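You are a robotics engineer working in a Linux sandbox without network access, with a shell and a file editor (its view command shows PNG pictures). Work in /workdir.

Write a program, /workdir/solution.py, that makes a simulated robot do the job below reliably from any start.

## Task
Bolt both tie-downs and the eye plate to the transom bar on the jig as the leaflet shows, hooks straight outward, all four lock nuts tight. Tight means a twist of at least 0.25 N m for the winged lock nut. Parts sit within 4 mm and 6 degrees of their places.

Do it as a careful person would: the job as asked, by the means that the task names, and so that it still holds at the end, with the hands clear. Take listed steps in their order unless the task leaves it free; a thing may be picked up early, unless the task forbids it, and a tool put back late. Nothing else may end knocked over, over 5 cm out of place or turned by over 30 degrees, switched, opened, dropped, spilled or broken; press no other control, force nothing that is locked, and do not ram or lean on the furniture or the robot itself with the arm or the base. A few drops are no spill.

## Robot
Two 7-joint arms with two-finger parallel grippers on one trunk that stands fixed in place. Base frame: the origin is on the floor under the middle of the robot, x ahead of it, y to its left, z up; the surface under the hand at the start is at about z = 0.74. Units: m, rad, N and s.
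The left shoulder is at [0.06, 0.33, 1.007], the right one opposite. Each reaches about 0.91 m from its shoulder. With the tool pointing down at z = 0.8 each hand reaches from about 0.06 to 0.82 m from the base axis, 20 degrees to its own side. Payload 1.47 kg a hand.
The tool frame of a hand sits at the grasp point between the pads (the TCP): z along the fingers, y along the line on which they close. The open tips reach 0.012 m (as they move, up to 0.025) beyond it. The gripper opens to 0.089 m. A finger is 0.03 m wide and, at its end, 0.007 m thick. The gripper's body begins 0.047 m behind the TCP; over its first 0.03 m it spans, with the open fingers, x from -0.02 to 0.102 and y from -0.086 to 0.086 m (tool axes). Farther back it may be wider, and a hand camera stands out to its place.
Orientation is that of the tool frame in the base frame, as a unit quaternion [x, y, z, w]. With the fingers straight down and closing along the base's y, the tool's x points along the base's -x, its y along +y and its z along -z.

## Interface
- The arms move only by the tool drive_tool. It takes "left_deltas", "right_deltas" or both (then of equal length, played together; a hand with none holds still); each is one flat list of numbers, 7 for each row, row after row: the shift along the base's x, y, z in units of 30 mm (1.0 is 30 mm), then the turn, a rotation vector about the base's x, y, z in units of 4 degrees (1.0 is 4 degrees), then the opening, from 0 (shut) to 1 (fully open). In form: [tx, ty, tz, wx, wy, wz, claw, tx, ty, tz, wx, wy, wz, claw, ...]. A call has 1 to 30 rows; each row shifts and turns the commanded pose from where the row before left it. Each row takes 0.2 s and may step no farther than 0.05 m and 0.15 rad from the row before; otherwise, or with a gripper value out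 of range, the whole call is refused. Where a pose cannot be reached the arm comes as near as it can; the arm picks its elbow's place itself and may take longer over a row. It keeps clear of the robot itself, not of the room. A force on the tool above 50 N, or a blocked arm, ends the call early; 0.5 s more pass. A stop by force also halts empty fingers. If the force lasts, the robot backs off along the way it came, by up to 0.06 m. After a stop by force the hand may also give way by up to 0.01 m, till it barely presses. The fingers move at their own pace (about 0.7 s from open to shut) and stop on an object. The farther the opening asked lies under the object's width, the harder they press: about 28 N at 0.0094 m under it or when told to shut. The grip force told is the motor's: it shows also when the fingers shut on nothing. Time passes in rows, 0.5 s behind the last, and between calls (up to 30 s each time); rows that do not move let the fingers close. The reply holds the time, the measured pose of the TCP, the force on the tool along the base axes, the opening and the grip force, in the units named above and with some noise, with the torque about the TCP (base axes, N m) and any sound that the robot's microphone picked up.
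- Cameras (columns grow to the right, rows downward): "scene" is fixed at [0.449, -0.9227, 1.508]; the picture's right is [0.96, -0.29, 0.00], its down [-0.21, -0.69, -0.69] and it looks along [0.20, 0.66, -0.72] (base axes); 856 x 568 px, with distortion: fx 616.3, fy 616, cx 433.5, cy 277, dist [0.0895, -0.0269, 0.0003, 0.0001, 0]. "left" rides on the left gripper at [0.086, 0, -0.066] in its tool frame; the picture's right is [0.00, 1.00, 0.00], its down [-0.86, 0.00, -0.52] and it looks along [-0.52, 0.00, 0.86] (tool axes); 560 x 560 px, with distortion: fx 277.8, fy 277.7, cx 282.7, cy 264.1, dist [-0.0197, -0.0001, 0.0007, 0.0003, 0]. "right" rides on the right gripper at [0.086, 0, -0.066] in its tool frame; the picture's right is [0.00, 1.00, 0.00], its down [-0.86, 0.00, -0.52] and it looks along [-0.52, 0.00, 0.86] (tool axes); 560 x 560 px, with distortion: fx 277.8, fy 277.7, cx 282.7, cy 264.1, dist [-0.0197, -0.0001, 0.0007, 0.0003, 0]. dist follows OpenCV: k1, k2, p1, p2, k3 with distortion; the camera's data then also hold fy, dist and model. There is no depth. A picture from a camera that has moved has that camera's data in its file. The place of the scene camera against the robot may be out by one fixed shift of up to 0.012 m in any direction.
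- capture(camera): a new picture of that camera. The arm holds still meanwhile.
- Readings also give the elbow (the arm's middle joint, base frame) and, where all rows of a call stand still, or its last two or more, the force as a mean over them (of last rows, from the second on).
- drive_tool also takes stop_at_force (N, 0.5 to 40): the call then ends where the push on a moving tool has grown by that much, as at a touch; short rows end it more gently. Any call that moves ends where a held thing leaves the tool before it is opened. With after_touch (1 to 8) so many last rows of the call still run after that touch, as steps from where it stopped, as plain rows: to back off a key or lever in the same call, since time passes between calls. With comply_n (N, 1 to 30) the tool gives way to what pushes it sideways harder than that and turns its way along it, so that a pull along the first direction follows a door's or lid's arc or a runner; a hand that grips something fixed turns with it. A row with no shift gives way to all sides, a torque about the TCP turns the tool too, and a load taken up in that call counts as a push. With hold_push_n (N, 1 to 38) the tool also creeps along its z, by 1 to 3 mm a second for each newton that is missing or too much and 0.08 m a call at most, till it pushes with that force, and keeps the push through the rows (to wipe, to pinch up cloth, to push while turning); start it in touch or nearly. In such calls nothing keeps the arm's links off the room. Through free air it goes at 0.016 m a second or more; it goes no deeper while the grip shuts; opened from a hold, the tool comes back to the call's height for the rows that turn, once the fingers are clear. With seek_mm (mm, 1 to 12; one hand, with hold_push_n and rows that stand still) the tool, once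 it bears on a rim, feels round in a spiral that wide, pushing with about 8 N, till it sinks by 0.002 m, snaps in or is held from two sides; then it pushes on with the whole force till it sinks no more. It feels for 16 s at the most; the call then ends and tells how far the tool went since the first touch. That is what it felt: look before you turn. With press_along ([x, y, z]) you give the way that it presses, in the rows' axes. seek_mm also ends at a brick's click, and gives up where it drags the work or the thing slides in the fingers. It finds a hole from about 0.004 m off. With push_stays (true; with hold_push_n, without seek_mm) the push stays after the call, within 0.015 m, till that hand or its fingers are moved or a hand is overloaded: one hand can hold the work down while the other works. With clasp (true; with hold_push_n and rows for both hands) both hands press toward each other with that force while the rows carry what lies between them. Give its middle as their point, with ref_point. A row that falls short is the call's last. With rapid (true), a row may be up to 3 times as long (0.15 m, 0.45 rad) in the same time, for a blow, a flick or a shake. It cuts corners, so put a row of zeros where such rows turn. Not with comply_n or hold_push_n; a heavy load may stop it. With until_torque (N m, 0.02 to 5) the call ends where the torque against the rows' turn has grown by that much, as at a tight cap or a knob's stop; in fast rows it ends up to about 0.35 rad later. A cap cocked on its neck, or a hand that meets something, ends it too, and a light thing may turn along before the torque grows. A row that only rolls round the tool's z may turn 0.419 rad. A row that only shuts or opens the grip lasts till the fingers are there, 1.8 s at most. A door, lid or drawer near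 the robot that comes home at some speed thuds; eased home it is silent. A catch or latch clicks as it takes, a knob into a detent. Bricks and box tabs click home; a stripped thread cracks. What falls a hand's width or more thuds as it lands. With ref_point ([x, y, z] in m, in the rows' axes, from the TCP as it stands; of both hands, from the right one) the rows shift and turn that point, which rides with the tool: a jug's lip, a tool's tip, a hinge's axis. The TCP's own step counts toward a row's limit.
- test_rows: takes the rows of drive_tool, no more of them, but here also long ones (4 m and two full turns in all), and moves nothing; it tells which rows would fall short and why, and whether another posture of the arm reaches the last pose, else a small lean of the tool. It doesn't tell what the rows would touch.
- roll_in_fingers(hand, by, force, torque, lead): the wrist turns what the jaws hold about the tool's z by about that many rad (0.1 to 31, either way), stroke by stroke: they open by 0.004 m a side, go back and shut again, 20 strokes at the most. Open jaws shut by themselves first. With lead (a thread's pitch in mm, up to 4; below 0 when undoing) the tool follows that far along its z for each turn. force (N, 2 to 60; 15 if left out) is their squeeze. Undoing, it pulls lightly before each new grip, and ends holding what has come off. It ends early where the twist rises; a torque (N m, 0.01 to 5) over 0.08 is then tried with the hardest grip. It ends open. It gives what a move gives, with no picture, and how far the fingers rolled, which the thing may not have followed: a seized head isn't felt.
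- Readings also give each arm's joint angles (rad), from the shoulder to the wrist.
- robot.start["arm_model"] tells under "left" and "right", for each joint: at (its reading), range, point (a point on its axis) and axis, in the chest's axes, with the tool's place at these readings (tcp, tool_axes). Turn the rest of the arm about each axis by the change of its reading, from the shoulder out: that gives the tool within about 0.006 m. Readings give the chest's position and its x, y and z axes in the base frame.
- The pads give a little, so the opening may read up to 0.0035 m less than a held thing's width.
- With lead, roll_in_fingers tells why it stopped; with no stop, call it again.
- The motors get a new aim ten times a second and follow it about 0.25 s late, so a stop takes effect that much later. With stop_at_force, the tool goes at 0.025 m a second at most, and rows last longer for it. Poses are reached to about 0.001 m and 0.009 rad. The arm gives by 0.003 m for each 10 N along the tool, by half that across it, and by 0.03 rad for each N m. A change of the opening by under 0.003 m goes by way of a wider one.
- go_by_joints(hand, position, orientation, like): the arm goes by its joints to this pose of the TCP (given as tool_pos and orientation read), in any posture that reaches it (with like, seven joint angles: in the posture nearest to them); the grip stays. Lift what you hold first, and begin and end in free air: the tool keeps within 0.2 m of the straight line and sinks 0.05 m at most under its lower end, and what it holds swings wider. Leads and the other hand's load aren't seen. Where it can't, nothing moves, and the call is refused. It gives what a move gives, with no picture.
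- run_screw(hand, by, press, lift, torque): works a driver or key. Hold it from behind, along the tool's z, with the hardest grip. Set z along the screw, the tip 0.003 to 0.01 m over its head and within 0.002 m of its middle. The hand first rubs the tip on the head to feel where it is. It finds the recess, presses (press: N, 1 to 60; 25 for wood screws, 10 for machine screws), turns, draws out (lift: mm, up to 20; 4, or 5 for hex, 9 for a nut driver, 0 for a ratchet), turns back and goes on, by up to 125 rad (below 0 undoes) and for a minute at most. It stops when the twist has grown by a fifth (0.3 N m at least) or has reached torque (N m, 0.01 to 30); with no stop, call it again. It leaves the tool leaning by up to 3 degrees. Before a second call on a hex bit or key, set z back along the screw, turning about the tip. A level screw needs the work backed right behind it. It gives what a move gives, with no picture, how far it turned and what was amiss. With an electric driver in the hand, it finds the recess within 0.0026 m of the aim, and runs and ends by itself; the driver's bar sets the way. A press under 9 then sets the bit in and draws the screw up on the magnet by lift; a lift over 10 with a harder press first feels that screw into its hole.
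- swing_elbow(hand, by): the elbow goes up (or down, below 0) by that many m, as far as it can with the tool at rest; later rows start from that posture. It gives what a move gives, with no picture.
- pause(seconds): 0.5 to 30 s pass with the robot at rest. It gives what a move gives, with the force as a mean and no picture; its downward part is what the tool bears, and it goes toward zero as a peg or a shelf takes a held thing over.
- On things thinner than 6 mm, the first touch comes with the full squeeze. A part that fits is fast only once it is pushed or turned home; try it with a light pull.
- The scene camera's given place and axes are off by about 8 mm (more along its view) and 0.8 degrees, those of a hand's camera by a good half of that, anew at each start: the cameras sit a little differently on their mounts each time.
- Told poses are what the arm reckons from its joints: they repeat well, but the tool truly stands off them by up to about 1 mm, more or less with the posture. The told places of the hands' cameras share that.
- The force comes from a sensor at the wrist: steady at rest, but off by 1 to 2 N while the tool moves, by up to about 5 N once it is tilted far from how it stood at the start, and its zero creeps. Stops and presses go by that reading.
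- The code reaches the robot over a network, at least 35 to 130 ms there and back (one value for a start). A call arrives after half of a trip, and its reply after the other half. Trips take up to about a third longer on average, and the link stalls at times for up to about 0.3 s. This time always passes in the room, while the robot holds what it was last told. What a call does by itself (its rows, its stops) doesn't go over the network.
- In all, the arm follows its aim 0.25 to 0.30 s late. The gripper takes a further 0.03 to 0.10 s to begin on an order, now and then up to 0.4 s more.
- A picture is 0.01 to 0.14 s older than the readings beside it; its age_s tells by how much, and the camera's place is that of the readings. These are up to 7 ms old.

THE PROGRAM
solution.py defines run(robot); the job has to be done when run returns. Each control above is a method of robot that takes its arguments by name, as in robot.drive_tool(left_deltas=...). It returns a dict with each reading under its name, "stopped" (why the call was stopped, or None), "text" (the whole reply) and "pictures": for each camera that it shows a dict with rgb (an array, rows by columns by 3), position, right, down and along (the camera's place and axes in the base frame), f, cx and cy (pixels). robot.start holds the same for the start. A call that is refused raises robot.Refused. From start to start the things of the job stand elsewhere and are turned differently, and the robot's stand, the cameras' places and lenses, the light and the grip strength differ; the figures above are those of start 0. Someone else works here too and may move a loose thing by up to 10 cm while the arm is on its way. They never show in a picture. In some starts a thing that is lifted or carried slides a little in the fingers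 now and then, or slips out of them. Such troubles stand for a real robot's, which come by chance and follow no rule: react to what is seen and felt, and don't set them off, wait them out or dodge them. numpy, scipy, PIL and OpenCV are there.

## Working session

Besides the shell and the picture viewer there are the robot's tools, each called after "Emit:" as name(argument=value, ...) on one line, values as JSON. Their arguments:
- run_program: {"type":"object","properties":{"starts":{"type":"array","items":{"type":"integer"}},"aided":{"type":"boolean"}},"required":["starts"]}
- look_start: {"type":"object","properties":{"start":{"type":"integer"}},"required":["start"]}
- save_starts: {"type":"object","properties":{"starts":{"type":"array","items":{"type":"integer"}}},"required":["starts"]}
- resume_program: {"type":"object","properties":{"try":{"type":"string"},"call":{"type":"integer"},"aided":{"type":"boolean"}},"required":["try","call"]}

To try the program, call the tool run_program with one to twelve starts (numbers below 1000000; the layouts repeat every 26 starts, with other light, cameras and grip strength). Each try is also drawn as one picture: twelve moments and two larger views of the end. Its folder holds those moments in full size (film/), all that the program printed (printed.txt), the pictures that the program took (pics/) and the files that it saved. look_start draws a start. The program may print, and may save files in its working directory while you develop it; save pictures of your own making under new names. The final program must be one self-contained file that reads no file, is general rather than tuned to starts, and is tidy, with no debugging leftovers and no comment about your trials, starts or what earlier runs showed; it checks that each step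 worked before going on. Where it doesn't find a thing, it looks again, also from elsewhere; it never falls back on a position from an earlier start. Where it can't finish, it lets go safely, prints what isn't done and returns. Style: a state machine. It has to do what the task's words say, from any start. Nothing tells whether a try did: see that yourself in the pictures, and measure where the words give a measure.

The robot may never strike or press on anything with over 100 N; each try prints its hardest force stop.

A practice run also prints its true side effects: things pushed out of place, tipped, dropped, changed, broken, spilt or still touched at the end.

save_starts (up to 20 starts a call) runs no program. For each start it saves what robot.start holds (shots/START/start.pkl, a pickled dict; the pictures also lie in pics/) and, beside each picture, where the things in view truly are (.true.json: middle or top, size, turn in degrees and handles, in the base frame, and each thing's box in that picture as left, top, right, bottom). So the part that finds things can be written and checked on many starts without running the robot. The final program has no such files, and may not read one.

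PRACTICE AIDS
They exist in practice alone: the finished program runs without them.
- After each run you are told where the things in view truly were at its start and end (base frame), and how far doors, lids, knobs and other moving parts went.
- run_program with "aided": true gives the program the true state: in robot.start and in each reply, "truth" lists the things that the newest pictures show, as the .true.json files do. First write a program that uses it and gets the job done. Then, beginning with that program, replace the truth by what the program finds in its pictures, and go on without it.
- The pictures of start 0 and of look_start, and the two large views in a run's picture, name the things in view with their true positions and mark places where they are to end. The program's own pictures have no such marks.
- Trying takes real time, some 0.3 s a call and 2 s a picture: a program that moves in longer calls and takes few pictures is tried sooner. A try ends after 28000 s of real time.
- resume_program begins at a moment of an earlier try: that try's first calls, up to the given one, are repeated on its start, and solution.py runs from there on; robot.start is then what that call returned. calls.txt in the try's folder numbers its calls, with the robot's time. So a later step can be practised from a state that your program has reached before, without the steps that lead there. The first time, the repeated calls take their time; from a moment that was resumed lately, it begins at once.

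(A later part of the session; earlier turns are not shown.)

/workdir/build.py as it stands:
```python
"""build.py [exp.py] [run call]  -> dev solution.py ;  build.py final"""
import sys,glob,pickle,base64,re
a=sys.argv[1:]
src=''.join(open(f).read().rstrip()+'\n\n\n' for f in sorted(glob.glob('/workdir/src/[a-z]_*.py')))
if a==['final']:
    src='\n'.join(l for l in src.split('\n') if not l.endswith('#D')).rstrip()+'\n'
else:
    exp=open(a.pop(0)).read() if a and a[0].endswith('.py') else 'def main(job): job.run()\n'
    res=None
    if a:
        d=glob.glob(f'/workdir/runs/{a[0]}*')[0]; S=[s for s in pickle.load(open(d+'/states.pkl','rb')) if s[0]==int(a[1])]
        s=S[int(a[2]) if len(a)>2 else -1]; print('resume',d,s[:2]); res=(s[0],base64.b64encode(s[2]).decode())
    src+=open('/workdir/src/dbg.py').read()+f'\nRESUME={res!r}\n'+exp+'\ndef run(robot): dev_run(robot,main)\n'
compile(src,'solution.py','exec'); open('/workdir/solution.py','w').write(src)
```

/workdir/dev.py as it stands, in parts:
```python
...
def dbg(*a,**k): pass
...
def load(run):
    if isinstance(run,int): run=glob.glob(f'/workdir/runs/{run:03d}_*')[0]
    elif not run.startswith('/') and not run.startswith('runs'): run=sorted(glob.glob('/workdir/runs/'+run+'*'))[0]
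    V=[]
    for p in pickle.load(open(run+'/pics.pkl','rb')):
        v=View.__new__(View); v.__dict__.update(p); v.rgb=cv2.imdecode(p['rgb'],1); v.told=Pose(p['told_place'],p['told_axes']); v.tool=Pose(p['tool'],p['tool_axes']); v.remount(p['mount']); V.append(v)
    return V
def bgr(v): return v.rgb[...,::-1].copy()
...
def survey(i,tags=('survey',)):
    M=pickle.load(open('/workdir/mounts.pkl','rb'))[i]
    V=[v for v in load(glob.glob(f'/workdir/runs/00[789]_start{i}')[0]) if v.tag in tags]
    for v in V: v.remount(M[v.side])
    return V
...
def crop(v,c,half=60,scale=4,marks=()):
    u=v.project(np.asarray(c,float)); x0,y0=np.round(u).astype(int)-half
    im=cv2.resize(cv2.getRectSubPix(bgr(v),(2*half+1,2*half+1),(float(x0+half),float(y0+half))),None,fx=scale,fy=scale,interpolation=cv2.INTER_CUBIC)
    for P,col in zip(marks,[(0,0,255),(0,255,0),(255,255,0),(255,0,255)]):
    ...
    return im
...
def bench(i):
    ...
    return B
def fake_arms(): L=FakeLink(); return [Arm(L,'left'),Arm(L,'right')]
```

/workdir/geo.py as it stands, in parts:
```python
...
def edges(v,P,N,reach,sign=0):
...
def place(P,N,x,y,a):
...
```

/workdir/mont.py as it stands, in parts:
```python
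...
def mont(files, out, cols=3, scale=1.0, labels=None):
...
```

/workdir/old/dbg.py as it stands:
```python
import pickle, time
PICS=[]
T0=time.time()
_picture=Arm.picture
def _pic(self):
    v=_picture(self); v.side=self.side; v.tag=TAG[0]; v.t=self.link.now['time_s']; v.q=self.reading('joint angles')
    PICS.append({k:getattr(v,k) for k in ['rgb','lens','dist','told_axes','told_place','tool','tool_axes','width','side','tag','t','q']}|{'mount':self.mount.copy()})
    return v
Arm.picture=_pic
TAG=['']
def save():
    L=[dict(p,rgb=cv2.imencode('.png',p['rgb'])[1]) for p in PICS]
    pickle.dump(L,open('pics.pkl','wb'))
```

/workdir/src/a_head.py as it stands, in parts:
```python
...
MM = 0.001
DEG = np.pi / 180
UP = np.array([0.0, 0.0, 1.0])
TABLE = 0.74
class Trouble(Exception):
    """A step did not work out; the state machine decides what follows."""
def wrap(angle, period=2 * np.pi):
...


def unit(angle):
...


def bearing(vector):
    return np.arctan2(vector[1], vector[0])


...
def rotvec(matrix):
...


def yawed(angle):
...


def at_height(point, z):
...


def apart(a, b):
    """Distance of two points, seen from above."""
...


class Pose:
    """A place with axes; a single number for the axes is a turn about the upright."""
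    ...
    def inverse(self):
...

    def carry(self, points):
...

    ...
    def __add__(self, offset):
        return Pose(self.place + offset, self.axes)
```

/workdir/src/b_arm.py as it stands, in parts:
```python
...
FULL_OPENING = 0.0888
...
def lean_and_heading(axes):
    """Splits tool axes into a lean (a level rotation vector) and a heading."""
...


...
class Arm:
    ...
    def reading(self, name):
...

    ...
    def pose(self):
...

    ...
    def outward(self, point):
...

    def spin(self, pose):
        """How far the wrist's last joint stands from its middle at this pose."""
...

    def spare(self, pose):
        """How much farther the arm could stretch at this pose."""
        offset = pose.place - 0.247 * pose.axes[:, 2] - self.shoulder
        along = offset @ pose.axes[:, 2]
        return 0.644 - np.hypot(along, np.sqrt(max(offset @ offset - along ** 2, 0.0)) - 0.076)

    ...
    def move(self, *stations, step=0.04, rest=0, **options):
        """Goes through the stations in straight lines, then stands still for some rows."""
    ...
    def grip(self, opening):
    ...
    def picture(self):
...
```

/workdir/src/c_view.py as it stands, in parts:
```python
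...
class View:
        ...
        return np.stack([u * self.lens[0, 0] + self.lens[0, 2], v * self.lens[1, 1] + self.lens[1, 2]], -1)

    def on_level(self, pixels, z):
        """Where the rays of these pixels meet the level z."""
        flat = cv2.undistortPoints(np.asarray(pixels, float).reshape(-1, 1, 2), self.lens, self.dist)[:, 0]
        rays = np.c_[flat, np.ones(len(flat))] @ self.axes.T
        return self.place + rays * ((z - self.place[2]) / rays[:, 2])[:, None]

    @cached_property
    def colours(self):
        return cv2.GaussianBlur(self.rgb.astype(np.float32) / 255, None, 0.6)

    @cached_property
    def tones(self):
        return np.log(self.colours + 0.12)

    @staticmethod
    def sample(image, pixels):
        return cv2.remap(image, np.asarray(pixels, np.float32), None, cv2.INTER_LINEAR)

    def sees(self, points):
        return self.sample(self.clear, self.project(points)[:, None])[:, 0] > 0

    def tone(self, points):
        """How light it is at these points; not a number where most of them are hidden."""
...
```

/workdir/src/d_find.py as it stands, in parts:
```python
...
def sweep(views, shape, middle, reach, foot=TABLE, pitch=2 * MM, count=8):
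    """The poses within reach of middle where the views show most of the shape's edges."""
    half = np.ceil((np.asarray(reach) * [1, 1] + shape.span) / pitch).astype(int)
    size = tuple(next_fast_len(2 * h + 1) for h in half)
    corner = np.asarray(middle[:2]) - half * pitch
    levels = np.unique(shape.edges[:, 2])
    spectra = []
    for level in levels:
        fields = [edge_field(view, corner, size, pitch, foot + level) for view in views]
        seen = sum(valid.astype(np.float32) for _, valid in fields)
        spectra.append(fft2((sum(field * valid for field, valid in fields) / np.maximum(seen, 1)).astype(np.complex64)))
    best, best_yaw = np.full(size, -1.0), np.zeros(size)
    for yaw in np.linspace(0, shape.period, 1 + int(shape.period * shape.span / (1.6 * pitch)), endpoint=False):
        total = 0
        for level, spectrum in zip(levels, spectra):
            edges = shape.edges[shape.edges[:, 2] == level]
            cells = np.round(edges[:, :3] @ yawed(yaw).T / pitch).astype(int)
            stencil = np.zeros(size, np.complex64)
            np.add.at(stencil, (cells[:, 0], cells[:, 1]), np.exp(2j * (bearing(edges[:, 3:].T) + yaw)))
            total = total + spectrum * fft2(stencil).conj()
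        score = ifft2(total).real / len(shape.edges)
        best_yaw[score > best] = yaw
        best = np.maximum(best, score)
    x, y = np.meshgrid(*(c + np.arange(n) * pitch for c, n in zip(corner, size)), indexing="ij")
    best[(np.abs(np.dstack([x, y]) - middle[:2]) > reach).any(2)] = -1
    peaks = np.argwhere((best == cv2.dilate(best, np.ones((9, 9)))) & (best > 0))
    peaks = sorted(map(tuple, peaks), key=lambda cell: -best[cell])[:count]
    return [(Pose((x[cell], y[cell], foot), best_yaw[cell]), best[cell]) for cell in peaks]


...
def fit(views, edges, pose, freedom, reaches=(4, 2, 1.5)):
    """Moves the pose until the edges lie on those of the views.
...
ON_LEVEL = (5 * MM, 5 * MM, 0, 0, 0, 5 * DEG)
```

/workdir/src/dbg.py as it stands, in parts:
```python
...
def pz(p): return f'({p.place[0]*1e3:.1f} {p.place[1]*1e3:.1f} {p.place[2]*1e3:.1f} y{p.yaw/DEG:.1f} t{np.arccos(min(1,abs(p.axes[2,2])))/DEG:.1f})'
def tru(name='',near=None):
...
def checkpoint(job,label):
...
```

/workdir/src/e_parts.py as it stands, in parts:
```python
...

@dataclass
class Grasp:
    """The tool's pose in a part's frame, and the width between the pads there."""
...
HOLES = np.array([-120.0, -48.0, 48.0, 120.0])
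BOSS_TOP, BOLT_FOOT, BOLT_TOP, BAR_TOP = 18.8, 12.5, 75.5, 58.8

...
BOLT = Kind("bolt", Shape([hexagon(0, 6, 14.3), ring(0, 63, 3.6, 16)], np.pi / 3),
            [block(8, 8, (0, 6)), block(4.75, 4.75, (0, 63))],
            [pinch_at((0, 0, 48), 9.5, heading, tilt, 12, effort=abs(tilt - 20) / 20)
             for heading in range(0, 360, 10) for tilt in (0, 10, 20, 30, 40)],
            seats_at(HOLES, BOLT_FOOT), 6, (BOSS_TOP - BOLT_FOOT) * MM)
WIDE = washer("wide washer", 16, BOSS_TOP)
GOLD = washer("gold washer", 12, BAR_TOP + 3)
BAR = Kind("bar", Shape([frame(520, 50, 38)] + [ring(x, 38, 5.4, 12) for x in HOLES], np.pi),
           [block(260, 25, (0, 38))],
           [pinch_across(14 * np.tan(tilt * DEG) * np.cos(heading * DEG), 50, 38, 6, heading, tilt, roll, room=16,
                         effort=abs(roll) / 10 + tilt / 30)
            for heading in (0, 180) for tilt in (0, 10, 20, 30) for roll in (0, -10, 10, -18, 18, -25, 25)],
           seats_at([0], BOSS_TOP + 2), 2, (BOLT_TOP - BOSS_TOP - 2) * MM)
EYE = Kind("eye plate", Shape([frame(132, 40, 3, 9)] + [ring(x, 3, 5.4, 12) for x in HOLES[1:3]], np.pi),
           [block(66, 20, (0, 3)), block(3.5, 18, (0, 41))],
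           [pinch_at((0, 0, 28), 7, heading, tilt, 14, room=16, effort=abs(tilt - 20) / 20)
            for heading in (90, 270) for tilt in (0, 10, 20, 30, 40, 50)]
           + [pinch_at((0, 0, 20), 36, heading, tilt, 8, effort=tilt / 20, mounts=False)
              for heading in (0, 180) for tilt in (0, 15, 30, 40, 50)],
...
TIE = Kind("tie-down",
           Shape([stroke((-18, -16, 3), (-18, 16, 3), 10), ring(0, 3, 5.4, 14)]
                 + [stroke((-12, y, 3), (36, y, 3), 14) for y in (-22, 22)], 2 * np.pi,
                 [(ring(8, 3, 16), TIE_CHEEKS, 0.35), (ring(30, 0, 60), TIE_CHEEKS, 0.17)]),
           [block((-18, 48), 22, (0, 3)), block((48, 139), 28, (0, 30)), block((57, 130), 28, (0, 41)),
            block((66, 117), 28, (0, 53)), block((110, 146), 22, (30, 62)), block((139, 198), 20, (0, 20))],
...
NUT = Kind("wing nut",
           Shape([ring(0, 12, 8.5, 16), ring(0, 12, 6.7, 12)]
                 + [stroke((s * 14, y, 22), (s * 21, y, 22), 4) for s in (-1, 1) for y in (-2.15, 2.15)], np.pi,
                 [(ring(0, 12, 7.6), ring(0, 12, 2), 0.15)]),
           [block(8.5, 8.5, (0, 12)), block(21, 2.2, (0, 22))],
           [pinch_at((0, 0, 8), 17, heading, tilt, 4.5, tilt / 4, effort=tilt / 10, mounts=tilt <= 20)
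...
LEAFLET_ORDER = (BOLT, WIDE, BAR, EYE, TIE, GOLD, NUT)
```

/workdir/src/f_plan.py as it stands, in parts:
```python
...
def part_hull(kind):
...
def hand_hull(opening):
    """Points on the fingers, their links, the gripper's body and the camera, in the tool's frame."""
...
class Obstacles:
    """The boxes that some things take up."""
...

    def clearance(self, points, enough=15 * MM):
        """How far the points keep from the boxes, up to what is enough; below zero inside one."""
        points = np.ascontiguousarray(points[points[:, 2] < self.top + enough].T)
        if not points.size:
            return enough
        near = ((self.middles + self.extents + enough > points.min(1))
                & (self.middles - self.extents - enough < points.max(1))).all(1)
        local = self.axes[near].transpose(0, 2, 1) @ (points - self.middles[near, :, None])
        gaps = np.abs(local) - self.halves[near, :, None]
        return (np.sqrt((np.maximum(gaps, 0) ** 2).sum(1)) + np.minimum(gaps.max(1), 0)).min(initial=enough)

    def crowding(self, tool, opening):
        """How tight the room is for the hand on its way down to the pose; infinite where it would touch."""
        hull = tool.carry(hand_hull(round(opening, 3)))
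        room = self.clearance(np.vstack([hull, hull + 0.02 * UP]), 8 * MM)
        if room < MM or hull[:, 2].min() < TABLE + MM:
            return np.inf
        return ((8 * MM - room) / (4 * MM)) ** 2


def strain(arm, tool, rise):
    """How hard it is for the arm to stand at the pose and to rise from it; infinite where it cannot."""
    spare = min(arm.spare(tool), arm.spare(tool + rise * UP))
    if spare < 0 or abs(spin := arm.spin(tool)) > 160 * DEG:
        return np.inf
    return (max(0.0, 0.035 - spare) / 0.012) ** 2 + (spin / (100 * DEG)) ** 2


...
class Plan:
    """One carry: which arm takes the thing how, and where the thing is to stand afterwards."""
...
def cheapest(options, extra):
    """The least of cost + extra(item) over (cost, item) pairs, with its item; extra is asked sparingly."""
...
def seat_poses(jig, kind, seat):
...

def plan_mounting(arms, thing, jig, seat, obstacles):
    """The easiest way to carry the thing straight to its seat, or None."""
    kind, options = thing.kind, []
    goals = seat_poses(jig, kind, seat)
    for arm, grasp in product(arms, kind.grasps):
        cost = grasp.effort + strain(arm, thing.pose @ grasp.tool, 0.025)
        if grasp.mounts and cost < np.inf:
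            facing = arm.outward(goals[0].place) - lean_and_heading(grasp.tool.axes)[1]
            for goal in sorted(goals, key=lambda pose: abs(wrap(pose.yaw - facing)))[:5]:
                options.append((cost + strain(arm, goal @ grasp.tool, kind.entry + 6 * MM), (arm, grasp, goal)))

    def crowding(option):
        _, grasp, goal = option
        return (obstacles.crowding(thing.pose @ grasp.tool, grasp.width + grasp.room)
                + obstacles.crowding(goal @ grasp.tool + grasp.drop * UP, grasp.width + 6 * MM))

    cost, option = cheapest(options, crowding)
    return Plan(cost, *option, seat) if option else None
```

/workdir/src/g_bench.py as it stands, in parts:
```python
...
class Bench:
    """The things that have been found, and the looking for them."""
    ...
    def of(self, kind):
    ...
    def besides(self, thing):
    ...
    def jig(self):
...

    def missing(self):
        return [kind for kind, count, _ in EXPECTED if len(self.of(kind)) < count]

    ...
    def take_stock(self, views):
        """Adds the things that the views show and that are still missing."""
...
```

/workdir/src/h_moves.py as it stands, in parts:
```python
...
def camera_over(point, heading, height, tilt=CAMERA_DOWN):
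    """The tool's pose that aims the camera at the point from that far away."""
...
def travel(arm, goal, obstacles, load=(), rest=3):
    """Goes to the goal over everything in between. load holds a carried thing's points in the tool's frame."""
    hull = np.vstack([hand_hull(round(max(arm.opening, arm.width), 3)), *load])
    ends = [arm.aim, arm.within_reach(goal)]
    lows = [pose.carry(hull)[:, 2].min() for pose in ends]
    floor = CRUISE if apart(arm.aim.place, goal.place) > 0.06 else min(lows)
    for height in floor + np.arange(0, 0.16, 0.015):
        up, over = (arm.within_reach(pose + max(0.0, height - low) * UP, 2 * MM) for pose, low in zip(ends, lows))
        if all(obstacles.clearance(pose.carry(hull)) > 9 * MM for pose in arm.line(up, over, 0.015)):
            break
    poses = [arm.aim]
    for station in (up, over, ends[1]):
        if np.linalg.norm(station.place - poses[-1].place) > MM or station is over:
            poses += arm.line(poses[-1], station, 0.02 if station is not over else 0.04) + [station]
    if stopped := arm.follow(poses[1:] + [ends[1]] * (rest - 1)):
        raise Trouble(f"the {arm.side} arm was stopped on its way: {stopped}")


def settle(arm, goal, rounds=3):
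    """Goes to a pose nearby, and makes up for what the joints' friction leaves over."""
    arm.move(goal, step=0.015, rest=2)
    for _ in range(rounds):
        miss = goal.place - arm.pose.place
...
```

View /workdir/view/a.png

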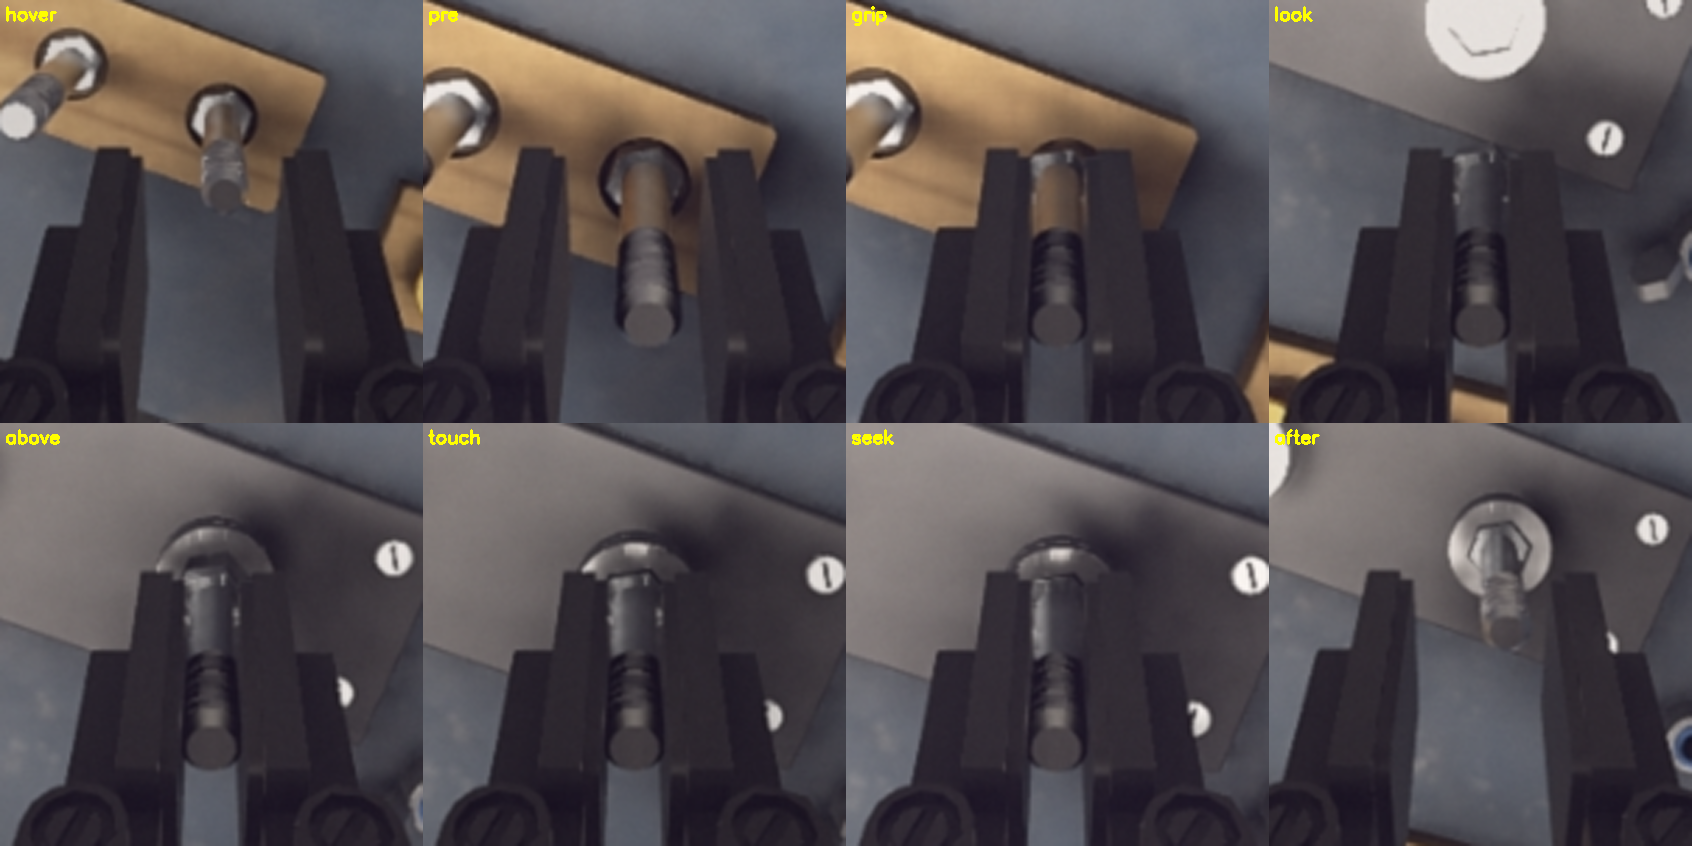

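```bash
cd /workdir; python3 - <<'E'
s=open('/workdir/src/a_head.py').read()
s=s.replace("    return np.arctan2(vector[1], vector[0])","    return np.arctan2(vector[..., 1], vector[..., 0])")
s=s.replace('''        return Pose(self.place + offset, self.axes)
''','''        return Pose(self.place + offset, self.axes)

    def __sub__(self, offset):
        return Pose(self.place - offset, self.axes)
''')
open('/workdir/src/a_head.py','w').write(s)
s=open('/workdir/src/d_find.py').read()
s=s.replace("bearing(edges[:, 3:].T)","bearing(edges[:, 3:])")
open('/workdir/src/d_find.py','w').write(s)
s=open('/workdir/src/b_arm.py').read()
s=s.replace("np.sqrt(max(offset @ offset - along ** 2, 0.0))","np.sqrt(np.abs((offset ** 2).sum(-1) - along ** 2))")
open('/workdir/src/b_arm.py','w').write(s)
s=open('/workdir/src/e_parts.py').read()
s=s.replace("18.8, 12.5, 75.5, 58.8","18.8, 13.6, 76.8, 58.8")
open('/workdir/src/e_parts.py','w').write(s)
s=open('/workdir/src/f_plan.py').read()
a=s.index('    def clearance'); b=s.index('    def crowding')
s=s[:a]+'''    def gaps(self, points, enough):
        """How far each point keeps from the boxes, up to what is enough; below zero inside one."""
        points = np.ascontiguousarray(points.T)
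        least = np.full(points.shape[1], enough)
        near = ((self.middles + self.extents + enough > points.min(1, initial=np.inf))
                & (self.middles - self.extents - enough < points.max(1, initial=-np.inf))).all(1)
        for middle, half, axes in zip(self.middles[near], self.halves[near], self.axes[near]):
            beyond = np.abs(axes.T @ (points - middle[:, None])) - half[:, None]
            least = np.minimum(least, np.sqrt((np.maximum(beyond, 0) ** 2).sum(0)) + np.minimum(beyond.max(0), 0))
        return least

    def clearance(self, points, enough=15 * MM):
        return self.gaps(points[points[:, 2] < self.top + enough], enough).min(initial=enough)

'''+s[b:]
a=s.index('    spare = min(arm.spare(tool)'); b=s.index('@dataclass\nclass Plan')
s=s[:a]+'''    spare, spin = np.minimum(arm.spare(tool), arm.spare(tool + rise * UP)), np.abs(arm.spin(tool))
    cost = (np.maximum(0.0, 0.035 - spare) / 0.012) ** 2 + (spin / (100 * DEG)) ** 2
    return np.where((spare < 0) | (spin > 160 * DEG), np.inf, cost)


'''+s[b:]
a=s.index('def plan_mounting')
s=s[:a]+'''def seatings(arm, grasp, kind, goals):
    """The ways to bring a part in this grasp onto its seat, as (cost, goal)."""
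    facing = arm.outward(goals[0].place) - lean_and_heading(grasp.tool.axes)[1]
    return [(grasp.effort + strain(arm, goal @ grasp.tool, kind.entry + 6 * MM), goal)
            for goal in sorted(goals, key=lambda pose: abs(wrap(pose.yaw - facing)))[:5]]


def carry_crowding(obstacles, grasp, start, goal):
    return (obstacles.crowding(start @ grasp.tool, grasp.width + grasp.room)
            + obstacles.crowding(goal @ grasp.tool + grasp.drop * UP, grasp.width + 6 * MM))


def plan_mounting(arms, thing, jig, seat, obstacles):
    """The easiest way to carry the thing straight to its seat, or None."""
    goals, options = seat_poses(jig, thing.kind, seat), []
    for arm, grasp in product(arms, thing.kind.grasps):
        if grasp.mounts and (cost := strain(arm, thing.pose @ grasp.tool, 0.025)) < np.inf:
            options += [(cost + more, (arm, grasp, goal)) for more, goal in seatings(arm, grasp, thing.kind, goals)]
    cost, option = cheapest(options, lambda option: carry_crowding(obstacles, option[1], thing.pose, option[2]))
    return Plan(cost, *option, seat) if option else None


def plan_regrasp(arms, thing, jig, seat, obstacles, spots):
    """The easiest way to set the thing down on one of the spots so that it can be mounted from there, or None."""
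    kind, goals = thing.kind, seat_poses(jig, thing.kind, seat)
    firsts, seconds = [], []
    for arm, grasp in product(arms, kind.grasps):
        tool = thing.pose @ grasp.tool
        if (cost := grasp.effort + strain(arm, tool, 0.025)) < np.inf:
            firsts.append((cost + obstacles.crowding(tool, grasp.width + grasp.room), arm, grasp))
        if grasp.mounts:
            seconds.append((min(cost for cost, _ in seatings(arm, grasp, kind, goals)), arm, grasp))
    firsts, seconds = ([leg for leg in sorted(legs, key=lambda leg: leg[0])[:24] if leg[0] < np.inf]
                       for legs in (firsts, seconds))
    if not (firsts and seconds):
        return None
    hull = part_hull(kind)
    middle, foot = at_height(hull.mean(0), 0), hull[hull[:, 2] == 0]
    foot = foot[::1 + len(foot) // 60]
    options = []
    for angle in np.arange(-180, 180, 15) * DEG:
        rests = Pose(spots - yawed(thing.pose.yaw + angle) @ middle, thing.pose.yaw + angle)
        legs = [np.array([cost + strain(arm, rests @ grasp.tool, 0.025) for cost, arm, grasp in ways])
                for ways in (firsts, seconds)]
        costs = legs[0].min(0) + legs[1].min(0) + 0.3 * abs(angle) + 4 * np.hypot(*(rests.place - thing.pose.place).T[:2])
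        able = np.flatnonzero(costs < np.inf)
        points = rests.place[able, None] + foot @ rests.axes.T
        rooms = obstacles.gaps(points.reshape(-1, 3), 0.03).reshape(len(able), len(foot)).min(1)
        options += [(costs[k] + 100 * (0.03 - room), (Pose(rests.place[k], rests.axes), firsts[legs[0][:, k].argmin()],
                                                      seconds[legs[1][:, k].argmin()]))
                    for k, room in zip(able, rooms) if room > 0.012]
    cost, option = cheapest(options, lambda option: sum(
        obstacles.crowding(option[0] @ grasp.tool, grasp.width + grasp.room) for _, _, grasp in option[1:]))
    return Plan(cost, *option[1][1:], option[0]) if option else None
'''
open('/workdir/src/f_plan.py','w').write(s)
s=open('/workdir/src/g_bench.py').read()
s=s.replace('''    def missing(self):''','''    @cached_property
    def spots(self):
        """Places that are sure to be on the bench: those between the things as they first stood."""
        corners = np.vstack([thing.pose.carry(part_hull(thing.kind))[:, :2] for thing in self.things])
        outline = cv2.convexHull(corners.astype(np.float32))
        ticks = [np.arange(low, high, 0.02) for low, high in zip(corners.min(0), corners.max(0))]
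        return np.array([(x, y, TABLE) for x, y in product(*ticks) if cv2.pointPolygonTest(outline, (x, y), True) > 0.02])

    def missing(self):''')
open('/workdir/src/g_bench.py','w').write(s)
s=open('/workdir/src/h_moves.py').read()
s=s.replace('''        raise Trouble(f"the {arm.side} arm was stopped on its way: {stopped}")
''','''        raise Trouble(f"the {arm.side} arm was stopped on its way: {stopped}")
    miss = arm.aim.inverse @ arm.pose
    if np.linalg.norm(miss.place) > 2.5 * MM or np.linalg.norm(rotvec(miss.axes)) > 0.7 * DEG:
        dbg("resync", miss.place / MM, rotvec(miss.axes) / DEG)  #D
        arm.aim = arm.pose
        arm.move(ends[1], rest=rest)
''')
open('/workdir/src/h_moves.py','w').write(s)
E
cat > t.py <<'E'
from dev import *
import multiprocessing as mp
cv2.setNumThreads(1)
def job(i):
    V=survey(i); B=Bench(); t=time.time(); B.take_stock(V)
    if B.missing(): print(i,[k.name for k in B.missing()])
    return [(t.kind.name,t.pose.place,t.pose.yaw) for t in B.things if t.rack is None]
R=pickle.load(open('benches.pkl','rb')); R[1]=job(1)
pickle.dump(R,open('benches.pkl','wb'))
E
python3 t.py
cat > t2.py <<'E'
from dev import *
import multiprocessing as mp
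def job(i):
    B=bench(i); A=fake_arms(); s=f'{i:2d}'; t0=time.time(); B.spots
    for K in LEAFLET_ORDER:
        if K not in (BOLT,WIDE): s+=' | '+K.name[:3]
        for k,t in enumerate(sorted(B.of(K),key=lambda t:t.pose.place[1])):
            if K in (BOLT,WIDE):
                t.pose=B.jig.pose@K.seats[k]; continue
            p=plan_mounting(A,t,B.jig,k,B.besides(t)); d=lambda p:f'{p.arm.side[0]}{np.arccos(-p.grasp.tool.axes[2,2])/DEG:.0f}'
            if (p is None or p.cost>7) and K is not BAR:
                q=plan_regrasp(A,t,B.jig,k,B.besides(t),B.spots)
                if q and (p is None or q.cost+2<p.cost):
                    t.pose=q.goal; s+=' '+d(q)+f':{q.cost:.0f}>'; p=plan_mounting(A,t,B.jig,k,B.besides(t))
            s+=' --' if p is None else f' {d(p)}:{p.cost:.0f}'
            t.pose=B.jig.pose@K.seats[k]
    return s.replace('> ','>')+f' {time.time()-t0:.0f}s'
with mp.Pool(2) as p: print('\n'.join(p.map(job,range(26))))
E
time timeout 500 python3 t2.py
```

```text
 0 | bar r25:4 | eye r30:1 | tie r30:4>r0:2 l0:2 | gol r20:2 r20:2 l20:2 l20:2 | win r0:3 r0:2 r45:5>r0:1 -- 1s
 1 | bar l27:4 | eye -- | tie r0:3>r0:2 l20:1 | gol r20:2 l20:2 l20:2 l20:2 | win r0:1 r0:2 r10:11 -- 1s
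 2 | bar l38:11 | eye r40:1 | tie r12:4>r0:1 l0:2 | gol r20:2 l20:2 l20:2 l20:2 | win r0:2 r0:1 r10:3 r10:6 1s
 3 | bar r27:8 | eye r0:5>r20:1 | tie r10:1 l12:4>l30:2 | gol r20:2 r20:2 r20:2 r20:2 | win r0:1 r10:3 r10:2 -- 1s
 4 | bar l18:3 | eye r20:0 | tie r40:4>r0:2 l10:1 | gol l20:2 l20:2 l20:2 l20:2 | win -- r10:2 r45:6>l0:2 -- 1s
 5 | bar r21:3 | eye r30:3 | tie r20:4>r0:2 l0:7 | gol r20:2 r20:2 r20:2 l20:2 | win r45:9>r0:1 r0:1 r10:2 r45:6>r0:2 1s
 6 | bar l38:6 | eye r20:0 | tie r10:3>r0:2 l0:2 | gol r20:2 r20:2 l20:2 l20:2 | win r0:1 -- r10:4 l45:6>l0:1 1s
 7 | bar r27:3 | eye r20:1 | tie r20:3>r0:2 l0:1 | gol r20:2 r20:2 l20:2 l20:2 | win r0:2 r10:2 -- -- 1s
 8 | bar r27:4 | eye r30:5 | tie r20:4>r0:2 l0:2 | gol r20:2 r20:2 l20:2 l20:2 | win r10:2 -- r45:5>r0:1 -- 1s
 9 | bar r32:5 | eye r20:0 | tie r20:4>r0:2 l40:3 | gol r20:2 l20:2 l20:2 l20:2 | win r0:2 r0:2 -- l0:2 1s
10 | bar r14:3 | eye r40:1 | tie r10:2 l30:4>l0:2 | gol r20:2 r20:2 l20:2 l20:2 | win r0:2 r10:3 r0:3 r10:2 1s
11 | bar r32:11 | eye r15:1>r20:0 | tie r20:4>r0:2 l0:1 | gol -- -- r20:2 r20:2 | win r0:2 -- r0:9>r10:2 -- 2s
12 | bar l32:12 | eye r20:1 | tie r20:3>r0:1 l40:6>l0:2 | gol l20:2 l20:2 l20:2 l20:2 | win r0:2 r10:3 -- l0:1 1s
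13 | bar -- | eye r20:0 | tie r20:4>r0:2 l30:4 | gol r20:2 r20:2 r20:2 l20:2 | win r0:2 r10:3 r10:6 r0:3>l10:3 1s
14 | bar r27:4 | eye r20:1 | tie r0:3>r0:2 l10:1 | gol r20:2 r20:2 r20:2 l20:2 | win r0:2 -- r10:2 -- 1s
15 | bar r32:7 | eye -- | tie r10:3>r0:2 l10:4>l30:2 | gol r20:2 r20:2 r20:2 r20:2 | win r0:1 r10:3 r45:11>r10:2 r10:9 1s
16 | bar l27:3 | eye r15:1>r20:0 | tie r0:2 l0:2 | gol l20:2 l20:2 l20:2 l20:2 | win r0:2 r45:11>r10:2 r10:7 r10:4>l0:2 1s
17 | bar r32:10 | eye r20:0 | tie r10:3>r0:2 l0:1 | gol r20:2 r20:2 l20:2 l20:2 | win r0:1 r0:2 r45:5>r0:1 r10:3 1s
18 | bar r27:4 | eye r10:1 | tie r30:5>r0:1 l33:9>l20:1 | gol -- r20:4 r20:2 r20:2 | win r0:2 r10:2 -- l0:2 1s
19 | bar r27:4 | eye r20:1 | tie r20:4>r0:2 l40:3 | gol r20:2 l20:2 l20:2 l20:2 | win r0:1 r0:1 r45:6>r10:2 r45:9>l0:2 1s
20 | bar l31:3 | eye r20:0 | tie r40:3 l30:2 | gol l20:2 r20:2 l20:3 l20:2 | win r0:1 r10:3 l0:1 -- 1s
21 | bar r32:7 | eye r30:3>r30:1 | tie r20:4>r0:2 l10:1 | gol r20:2 r20:2 l20:3 l20:2 | win r10:3 r45:6>r10:2 -- r0:2>l10:2 1s
22 | bar r18:3 | eye r40:1 | tie r10:3>r0:2 l0:2 | gol r20:2 r20:2 l20:2 l20:2 | win r0:2 -- r10:3 l0:2 1s
23 | bar r38:6 | eye r50:9>r20:0 | tie r40:6>r0:2 l30:6 | gol r20:2 r20:2 l20:2 l20:2 | win r0:2 r45:5>r0:1 -- r10:5 1s
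24 | bar -- | eye r10:2 | tie r32:6>r0:2 l12:5>l40:2 | gol r20:2 r20:2 r20:2 r20:2 | win r0:1 r0:2 r45:7>r10:3 r10:4 1s
25 | bar r38:5 | eye r0:3>r20:1 | tie r0:3 l0:1 | gol r20:2 r20:2 l20:2 l20:2 | win r0:1 -- r10:4 l10:3 1s
real	0m14.373s
user	0m26.673s
sys	0m0.227s
```

```bash
cd /workdir; cat > x2.py <<'E'
NAMES={BOLT:'bolt',WIDE:'wide',GOLD:'small gold',BAR:'bar',EYE:'eye',TIE:'tie-down',NUT:'nut'}
def carry(job,t,p,squeeze=0.02):
    B=job.bench; K=t.kind; O=B.besides(t); arm=p.arm; g=p.grasp; nm=NAMES[K]
    for a in job.arms:
        if a is not arm and apart(a.aim.place,a.home.place)>0.01: travel(a,a.home,Obstacles(B.things),rest=1)
    dbg('----',K.name,arm.side,pz(g.tool),p.seat,show=True)
    if t.rack is None:
        arm.opening=FULL_OPENING; c=t.pose.carry(part_hull(K).mean(0)); h=arm.outward(c)
        TAG[0]=nm+' top'; travel(arm,camera_over(c-0.03*unit(h),h,0.2),Obstacles(B.things)); v=arm.picture()
        q,sup=fit([v],K.shape.edges,t.pose,ON_LEVEL); dbg('top',pz(t.pose),pz(q),sup,tru(nm,q.place)); t.pose=q
    arm.opening=g.width+g.room
    top=t.pose.carry(part_hull(K))[:,2].max(); T=t.pose@g.tool; low=T.carry(hand_hull(round(arm.opening,3)))[:,2].min()
    TAG[0]=nm+' hover'; travel(arm,T+max(0.035,top-low+0.012)*UP,Obstacles(B.things)); v=arm.picture()
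    q,sup=fit([v],K.shape.edges,t.pose,(2*MM,2*MM,0,0,0,(2*DEG if K in(BAR,EYE,TIE,NUT) else 0))); dbg('hover',pz(t.pose),pz(q),sup,tru(nm,q.place))
    if t.rack: t.pose=q
    T=t.pose@g.tool
    r=arm.move(T,step=0.005,stop_at_force=5); dbg('down',(arm.pose.place-T.place)/MM); settle(arm,T,1); dbg('settled',(arm.pose.place-T.place)/MM,(arm.aim.place-T.place)/MM)
    arm.grip(g.width-squeeze); dbg('grip',arm.width/MM,g.width/MM,arm.force,arm.reading('grip_force')); TAG[0]=nm+' grip'; arm.picture(); dbg(tru(nm,q.place))
    held=arm.pose.inverse@t.pose
    arm.move(arm.aim+0.015*UP,step=0.005,rest=3); TAG[0]=nm+' lift'; arm.picture(); dbg('lifted',arm.width/MM,arm.force,arm.reading('wrist_torque'),tru(nm,q.place))
    G=p.goal@held.inverse; load=[held.carry(part_hull(K))]
    if p.seat is None:
        travel(arm,G+0.012*UP,O,load); r=arm.move(G-0.003*UP,step=0.002,stop_at_force=4); dbg('setdown',pz(arm.pose@held),arm.force)
    else:
        E=G+(K.entry+0.006)*UP
        travel(arm,E+0.008*UP-(0.035*unit(G.yaw) if K in(BOLT,WIDE,GOLD,NUT) else 0),O,load); TAG[0]=nm+' look'; arm.picture(); dbg('look',pz(arm.pose@held),tru(nm,p.goal.place),arm.force)
        settle(arm,E,2); TAG[0]=nm+' above'; arm.picture(); dbg('above',pz(arm.pose@held),pz(p.goal),tru(nm,p.goal.place),show=True)
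        job.cur=(t,p,held); checkpoint(job,nm+' above')
        if K is NUT: return
        r=arm.move(arm.aim-(K.entry+0.008-(g.drop+0.002 if K is GOLD else 0))*UP,step=0.002,stop_at_force=3 if K is not BAR else 6); dbg('touch',pz(arm.pose@held),arm.force,show=True)
    TAG[0]=nm+' touch'; arm.picture()
    arm.grip(g.width+min(g.room,0.008)); up=max(0.035,p.goal.carry(part_hull(K))[:,2].max()-arm.pose.carry(hand_hull(round(arm.opening,3)))[:,2].min()+0.012,K.entry+0.02)
    arm.move(arm.aim+up*UP,step=0.015,rest=2); TAG[0]=nm+' after'; arm.picture(); dbg('after',tru(nm,p.goal.place),show=True)
    t.pose=p.goal; t.seat=p.seat; checkpoint(job,nm+' done')
def do(job,K,squeeze=0.02):
    B=job.bench
    for k in range(len(K.seats)):
        if any(t.seat==k for t in B.of(K)): continue
        t=min((t for t in B.of(K) if t.seat is None),key=lambda t:t.pose.place[1])
        p=plan_mounting(job.arms,t,B.jig,k,B.besides(t))
        if p is None:
            carry(job,t,plan_regrasp(job.arms,t,B.jig,k,B.besides(t),B.spots),squeeze); p=plan_mounting(job.arms,t,B.jig,k,B.besides(t))
        carry(job,t,p,squeeze)
E
cat x2.py > x3.py; cat >> x3.py <<'E'
def main(job):
    job.bench.spots
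    do(job,BOLT); do(job,WIDE,0.005); do(job,BAR)
E
python3 build.py x3.py 010 30
```

```text
resume /workdir/runs/010_start0 (30, 'surveyed')
```

Emit:
resume_program(try="010_start0", call=30, aided=true)

```text
start 0: the program ran to its end; ended at 326 s after 191 calls; force stops 0; side effects: none; picture: runs/012_start0/film.png
truly, at the start (base frame, m): short hex bolt middle [0.574, 0.068, 0.777], turned -88.0 degrees; wide backing washer middle [0.567, 0.323, 0.76], turned -96.0 degrees; small gold washer middle [0.56, -0.134, 0.76], turned -86.0 degrees; short hex bolt middle [0.575, 0.026, 0.777], turned -88.0 degrees; wide backing washer middle [0.562, 0.273, 0.76], turned -96.0 degrees; small gold washer middle [0.563, -0.177, 0.76], turned -86.0 degrees; short hex bolt middle [0.576, -0.016, 0.777], turned -88.0 degrees; wide backing washer middle [0.557, 0.224, 0.76], turned -96.0 degrees; small gold washer middle [0.567, -0.22, 0.76], turned -86.0 degrees; short hex bolt middle [0.577, -0.058, 0.777], turned -88.0 degrees; wide backing washer middle [0.552, 0.174, 0.76], turned -96.0 degrees; small gold washer middle [0.57, -0.263, 0.76], turned -86.0 degrees; transom bar middle [0.806, -0.095, 0.759], turned -90.0 degrees; gold eye plate middle [0.831, -0.463, 0.761], turned 62.0 degrees; retractable tie-down middle [0.701, 0.31, 0.771], turned 71.0 degrees; retractable tie-down middle [0.81, -0.614, 0.771], turned -18.0 degrees
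truly, at the end (base frame, m): short hex bolt middle [0.697, 0.002, 0.786], turned -91.0 degrees; wide backing washer middle [0.688, 0.004, 0.764], turned -119.0 degrees; small gold washer middle [0.56, -0.134, 0.76], turned -86.0 degrees; short hex bolt middle [0.718, -0.059, 0.756], turned -47.0 degrees; wide backing washer middle [0.719, -0.058, 0.755], turned 12.0 degrees; small gold washer middle [0.563, -0.177, 0.76], turned -86.0 degrees; short hex bolt middle [0.695, -0.167, 0.786], turned -91.0 degrees; wide backing washer middle [0.687, -0.164, 0.764], turned -156.0 degrees; small gold washer middle [0.567, -0.22, 0.76], turned -86.0 degrees; short hex bolt middle [0.716, -0.226, 0.756], turned -51.0 degrees; wide backing washer middle [0.73, -0.224, 0.75], turned -5.0 degrees; small gold washer middle [0.57, -0.263, 0.76], turned -86.0 degrees; transom bar middle [0.79, -0.116, 0.759], turned -86.0 degrees; gold eye plate middle [0.831, -0.463, 0.761], turned 62.0 degrees; retractable tie-down middle [0.701, 0.31, 0.771], turned 71.0 degrees; retractable tie-down middle [0.81, -0.614, 0.771], turned -18.0 degrees
4, -0.163, 0.796], -90.0, 0, [0.764, 0.828])]
[66 104s] touch (684.7 -163.7 753.9 y89.9 t0.2) [0.8 0.1 0.7]
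[70 107s] after [([0.685, -0.163, 0.785], -90.0, 0, [0.754, 0.817])]
[70 107s] ---- bolt right (-2.2 3.8 60.1 y-60.0 t20.0) 2
[85 126s] above (684.7 -66.8 764.6 y89.8 t0.3) (685.2 -66.9 753.6 y89.9 t0.0) [([0.685, -0.067, 0.796], -90.0, 0, [0.765, 0.828])]
[86 127s] touch (685.3 -66.9 758.4 y89.8 t0.3) [-0.3 -0.3 -0.5]
[90 130s] after [([0.685, -0.067, 0.785], -90.0, 0, [0.754, 0.817])]
[91 134s] ---- bolt left (2.2 3.8 60.1 y-120.0 t20.0) 3
[107 154s] above (684.8 5.6 764.8 y90.2 t0.2) (685.3 5.1 753.6 y89.9 t0.0) [([0.685, 0.005, 0.796], -90.0, 0, [0.765, 0.828])]
[108 156s] touch (685.6 5.9 757.9 y90.2 t0.2) [-0.5  0.7 -0.1]
[112 159s] after [([0.685, 0.005, 0.785], -93.0, 0, [0.754, 0.817])]
[113 163s] ---- wide washer right (-3.1 1.1 21.7 y-20.0 t20.0) 0
[128 184s] above (685.0 -235.0 823.4 y20.0 t0.3) (685.0 -234.9 758.8 y19.9 t0.0) [([0.686, -0.234, 0.824], -160.0, 1, [0.823, 0.826])]
[130 193s] touch (684.8 -234.8 759.9 y20.0 t0.3) [ 0.3 -0.2  0.4]
[134 196s] after [([0.686, -0.235, 0.761], -160.0, 0, [0.76, 0.762])]
[134 196s] ---- wide washer right (-3.1 1.1 21.7 y-20.0 t20.0) 1
[149 217s] above (685.1 -163.0 823.1 y19.9 t0.1) (685.1 -162.9 758.8 y19.9 t0.0) [([0.686, -0.163, 0.824], -160.0, 0, [0.823, 0.825])]
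[151 225s] touch (685.0 -163.0 760.0 y20.0 t0.1) [-0.1  0.   0.3]
[155 228s] after [([0.686, -0.163, 0.761], -161.0, 0, [0.76, 0.762])]
[156 232s] ---- wide washer left (-0.6 3.2 21.7 y-80.0 t20.0) 2
[171 251s] above (685.3 -66.9 822.8 y39.9 t0.5) (685.2 -66.9 758.8 y39.9 t0.0) [([0.686, -0.068, 0.824], -140.0, 1, [0.823, 0.825])]
[173 259s] touch (685.3 -66.8 759.8 y39.9 t0.5) [-0.9  0.6  1. ]
[177 262s] after [([0.686, -0.068, 0.761], -140.0, 0, [0.76, 0.762])]
[177 262s] ---- wide washer left (0.0 3.3 21.7 y-90.0 t20.0) 3
[192 282s] above (684.6 5.8 821.8 y59.9 t0.1) (685.3 5.1 758.8 y59.9 t0.0) [([0.686, 0.005, 0.823], -120.0, 1, [0.822, 0.825])]
[194 291s] touch (684.9 5.3 759.8 y60.0 t0.1) [-0.5  0.7  1.5]
[198 294s] after [([0.686, 0.005, 0.761], -120.0, 0, [0.76, 0.762])]
[199 298s] ---- bar right (0.0 8.2 41.7 y0.0 t25.0) 0
[216 321s] above (685.2 -115.2 822.6 y89.6 t0.4) (685.2 -114.9 760.8 y89.9 t0.0) [([0.687, -0.115, 0.837], -90.0, 9, [0.815, 0.86])]
[217 323s] touch (685.3 -114.7 822.4 y89.6 t0.4) [ 0.3 -0.2 -3.9]
[221 326s] after [([0.79, -0.116, 0.759], -86.0, 180, [0.74, 0.778])]
real 389 sim 326.1 calls 221 pics 64
```

```bash
cd /workdir; grep -v "stopped" runs/012_start0/log.txt | sed -n '/wide washer left (0.0/,$p' | cut -c1-200; grep "down\|settled" runs/012_start0/log.txt; cat > t.py <<'E'
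from dev import *
V=load('012'); ims=[]
W=[v for v in V if 'wide' in v.tag][:7]
mont([crop(v,v.tool.carry([-0.005,0,0.04]),85,2.4) for v in W],'view/a.png',4,labels=[v.tag for v in W])
W=[v for v in V if 'bar' in v.tag][:6]
mont([bgr(v) for v in W],'view/b.png',3,labels=[v.tag for v in W])
E
python3 t.py
```

```text
[177 262s] ---- wide washer left (0.0 3.3 21.7 y-90.0 t20.0) 3
[179 267s] hover (566.7 323.9 759.0 y84.4 t0.0) (565.8 324.1 759.0 y84.4 t0.0) 0.94 [([0.567, 0.323, 0.76], -96.0, 0, [0.759, 0.761])]
[180 269s] down [0.58 0.12 0.62]
[182 271s] settled [0.38 0.02 0.52] [-0.28 -0.02 -0.52]
[183 272s] grip 30.40 32.00 [-0.2  0.7  0.8] 8.7
[184 272s] [([0.567, 0.324, 0.76], -96.0, 1, [0.759, 0.762])]
[186 274s] lifted 30.40 [0.2 0.8 0.6] [-0.11  0.07 -0.04] [([0.566, 0.323, 0.776], -96.0, 1, [0.774, 0.777])]
[188 278s] look (655.1 22.3 831.9 y59.9 t0.1) [([0.686, -0.068, 0.761], -140.0, 0, [0.76, 0.762])] [-0.1  0.9  0.4]
[192 282s] above (684.6 5.8 821.8 y59.9 t0.1) (685.3 5.1 758.8 y59.9 t0.0) [([0.686, 0.005, 0.823], -120.0, 1, [0.822, 0.825])]
[194 291s] touch (684.9 5.3 759.8 y60.0 t0.1) [-0.5  0.7  1.5]
[198 294s] after [([0.686, 0.005, 0.761], -120.0, 0, [0.76, 0.762])]
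[199 298s] ---- bar right (0.0 8.2 41.7 y0.0 t25.0) 0
[201 302s] top (806.3 -94.2 740.0 y90.2 t0.0) (806.2 -94.7 740.0 y90.2 t0.0) 1.00 [([0.806, -0.095, 0.759], -90.0, 0, [0.74, 0.778])]
[203 306s] hover (806.2 -94.7 740.0 y90.2 t0.0) (806.5 -94.8 740.0 y90.1 t0.0) 0.61 [([0.806, -0.095, 0.759], -90.0, 0, [0.74, 0.778])]
[204 309s] down [ 1.19 -0.01  0.11]
[206 311s] settled [0.09 0.39 0.41] [-1.09  0.11 -0.11]
[207 312s] grip 56.10 57.05 [0.7 0.1 0.4] 27.8
[208 312s] [([0.806, -0.094, 0.759], -90.0, 0, [0.74, 0.778])]
[210 314s] lifted 52.80 [ 0.  -0.1 -6.1] [0.03 0.04 0.01] [([0.808, -0.095, 0.767], -90.0, 8, [0.744, 0.79])]
[212 318s] look (686.0 -115.5 830.4 y89.6 t0.4) [([0.688, -0.115, 0.845], -90.0, 8, [0.822, 0.868])] [ 0.   0.  -5.9]
[216 321s] above (685.2 -115.2 822.6 y89.6 t0.4) (685.2 -114.9 760.8 y89.9 t0.0) [([0.687, -0.115, 0.837], -90.0, 9, [0.815, 0.86])]
[217 323s] touch (685.3 -114.7 822.4 y89.6 t0.4) [ 0.3 -0.2 -3.9]
[221 326s] after [([0.79, -0.116, 0.759], -86.0, 180, [0.74, 0.778])]
[33 64s] down [-1.3   0.29 -0.96]
[35 66s] settled [-0.1   0.29  0.34] [ 1.3  -0.39  0.66]
[53 88s] down [-0.65  0.39 -0.06]
[55 90s] settled [-0.45  0.29  0.24] [ 0.45 -0.29 -0.34]
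[73 112s] down [0.14 0.91 0.04]
[75 114s] settled [ 0.04 -0.09  0.24] [-0.14 -0.91 -0.34]
[95 141s] down [ 0.08 -0.04  1.14]
[97 144s] settled [-0.02 -0.84 -0.36] [-0.08 -0.26 -0.94]
[116 170s] down [ 0.75 -0.66 -0.48]
[118 173s] settled [ 0.05  0.64 -0.48] [-0.85  0.66  0.08]
[137 203s] down [ 0.79  0.01 -0.68]
[139 205s] settled [0.09 0.21 0.52] [-0.79  0.09  0.48]
[160 239s] down [0.02 0.57 0.62]
[162 241s] settled [-0.08 -0.63 -0.48] [ 0.08 -0.67 -0.72]
[180 269s] down [0.58 0.12 0.62]
[182 271s] settled [0.38 0.02 0.52] [-0.28 -0.02 -0.52]
[204 309s] down [ 1.19 -0.01  0.11]
[206 311s] settled [0.09 0.39 0.41] [-1.09  0.11 -0.11]
```

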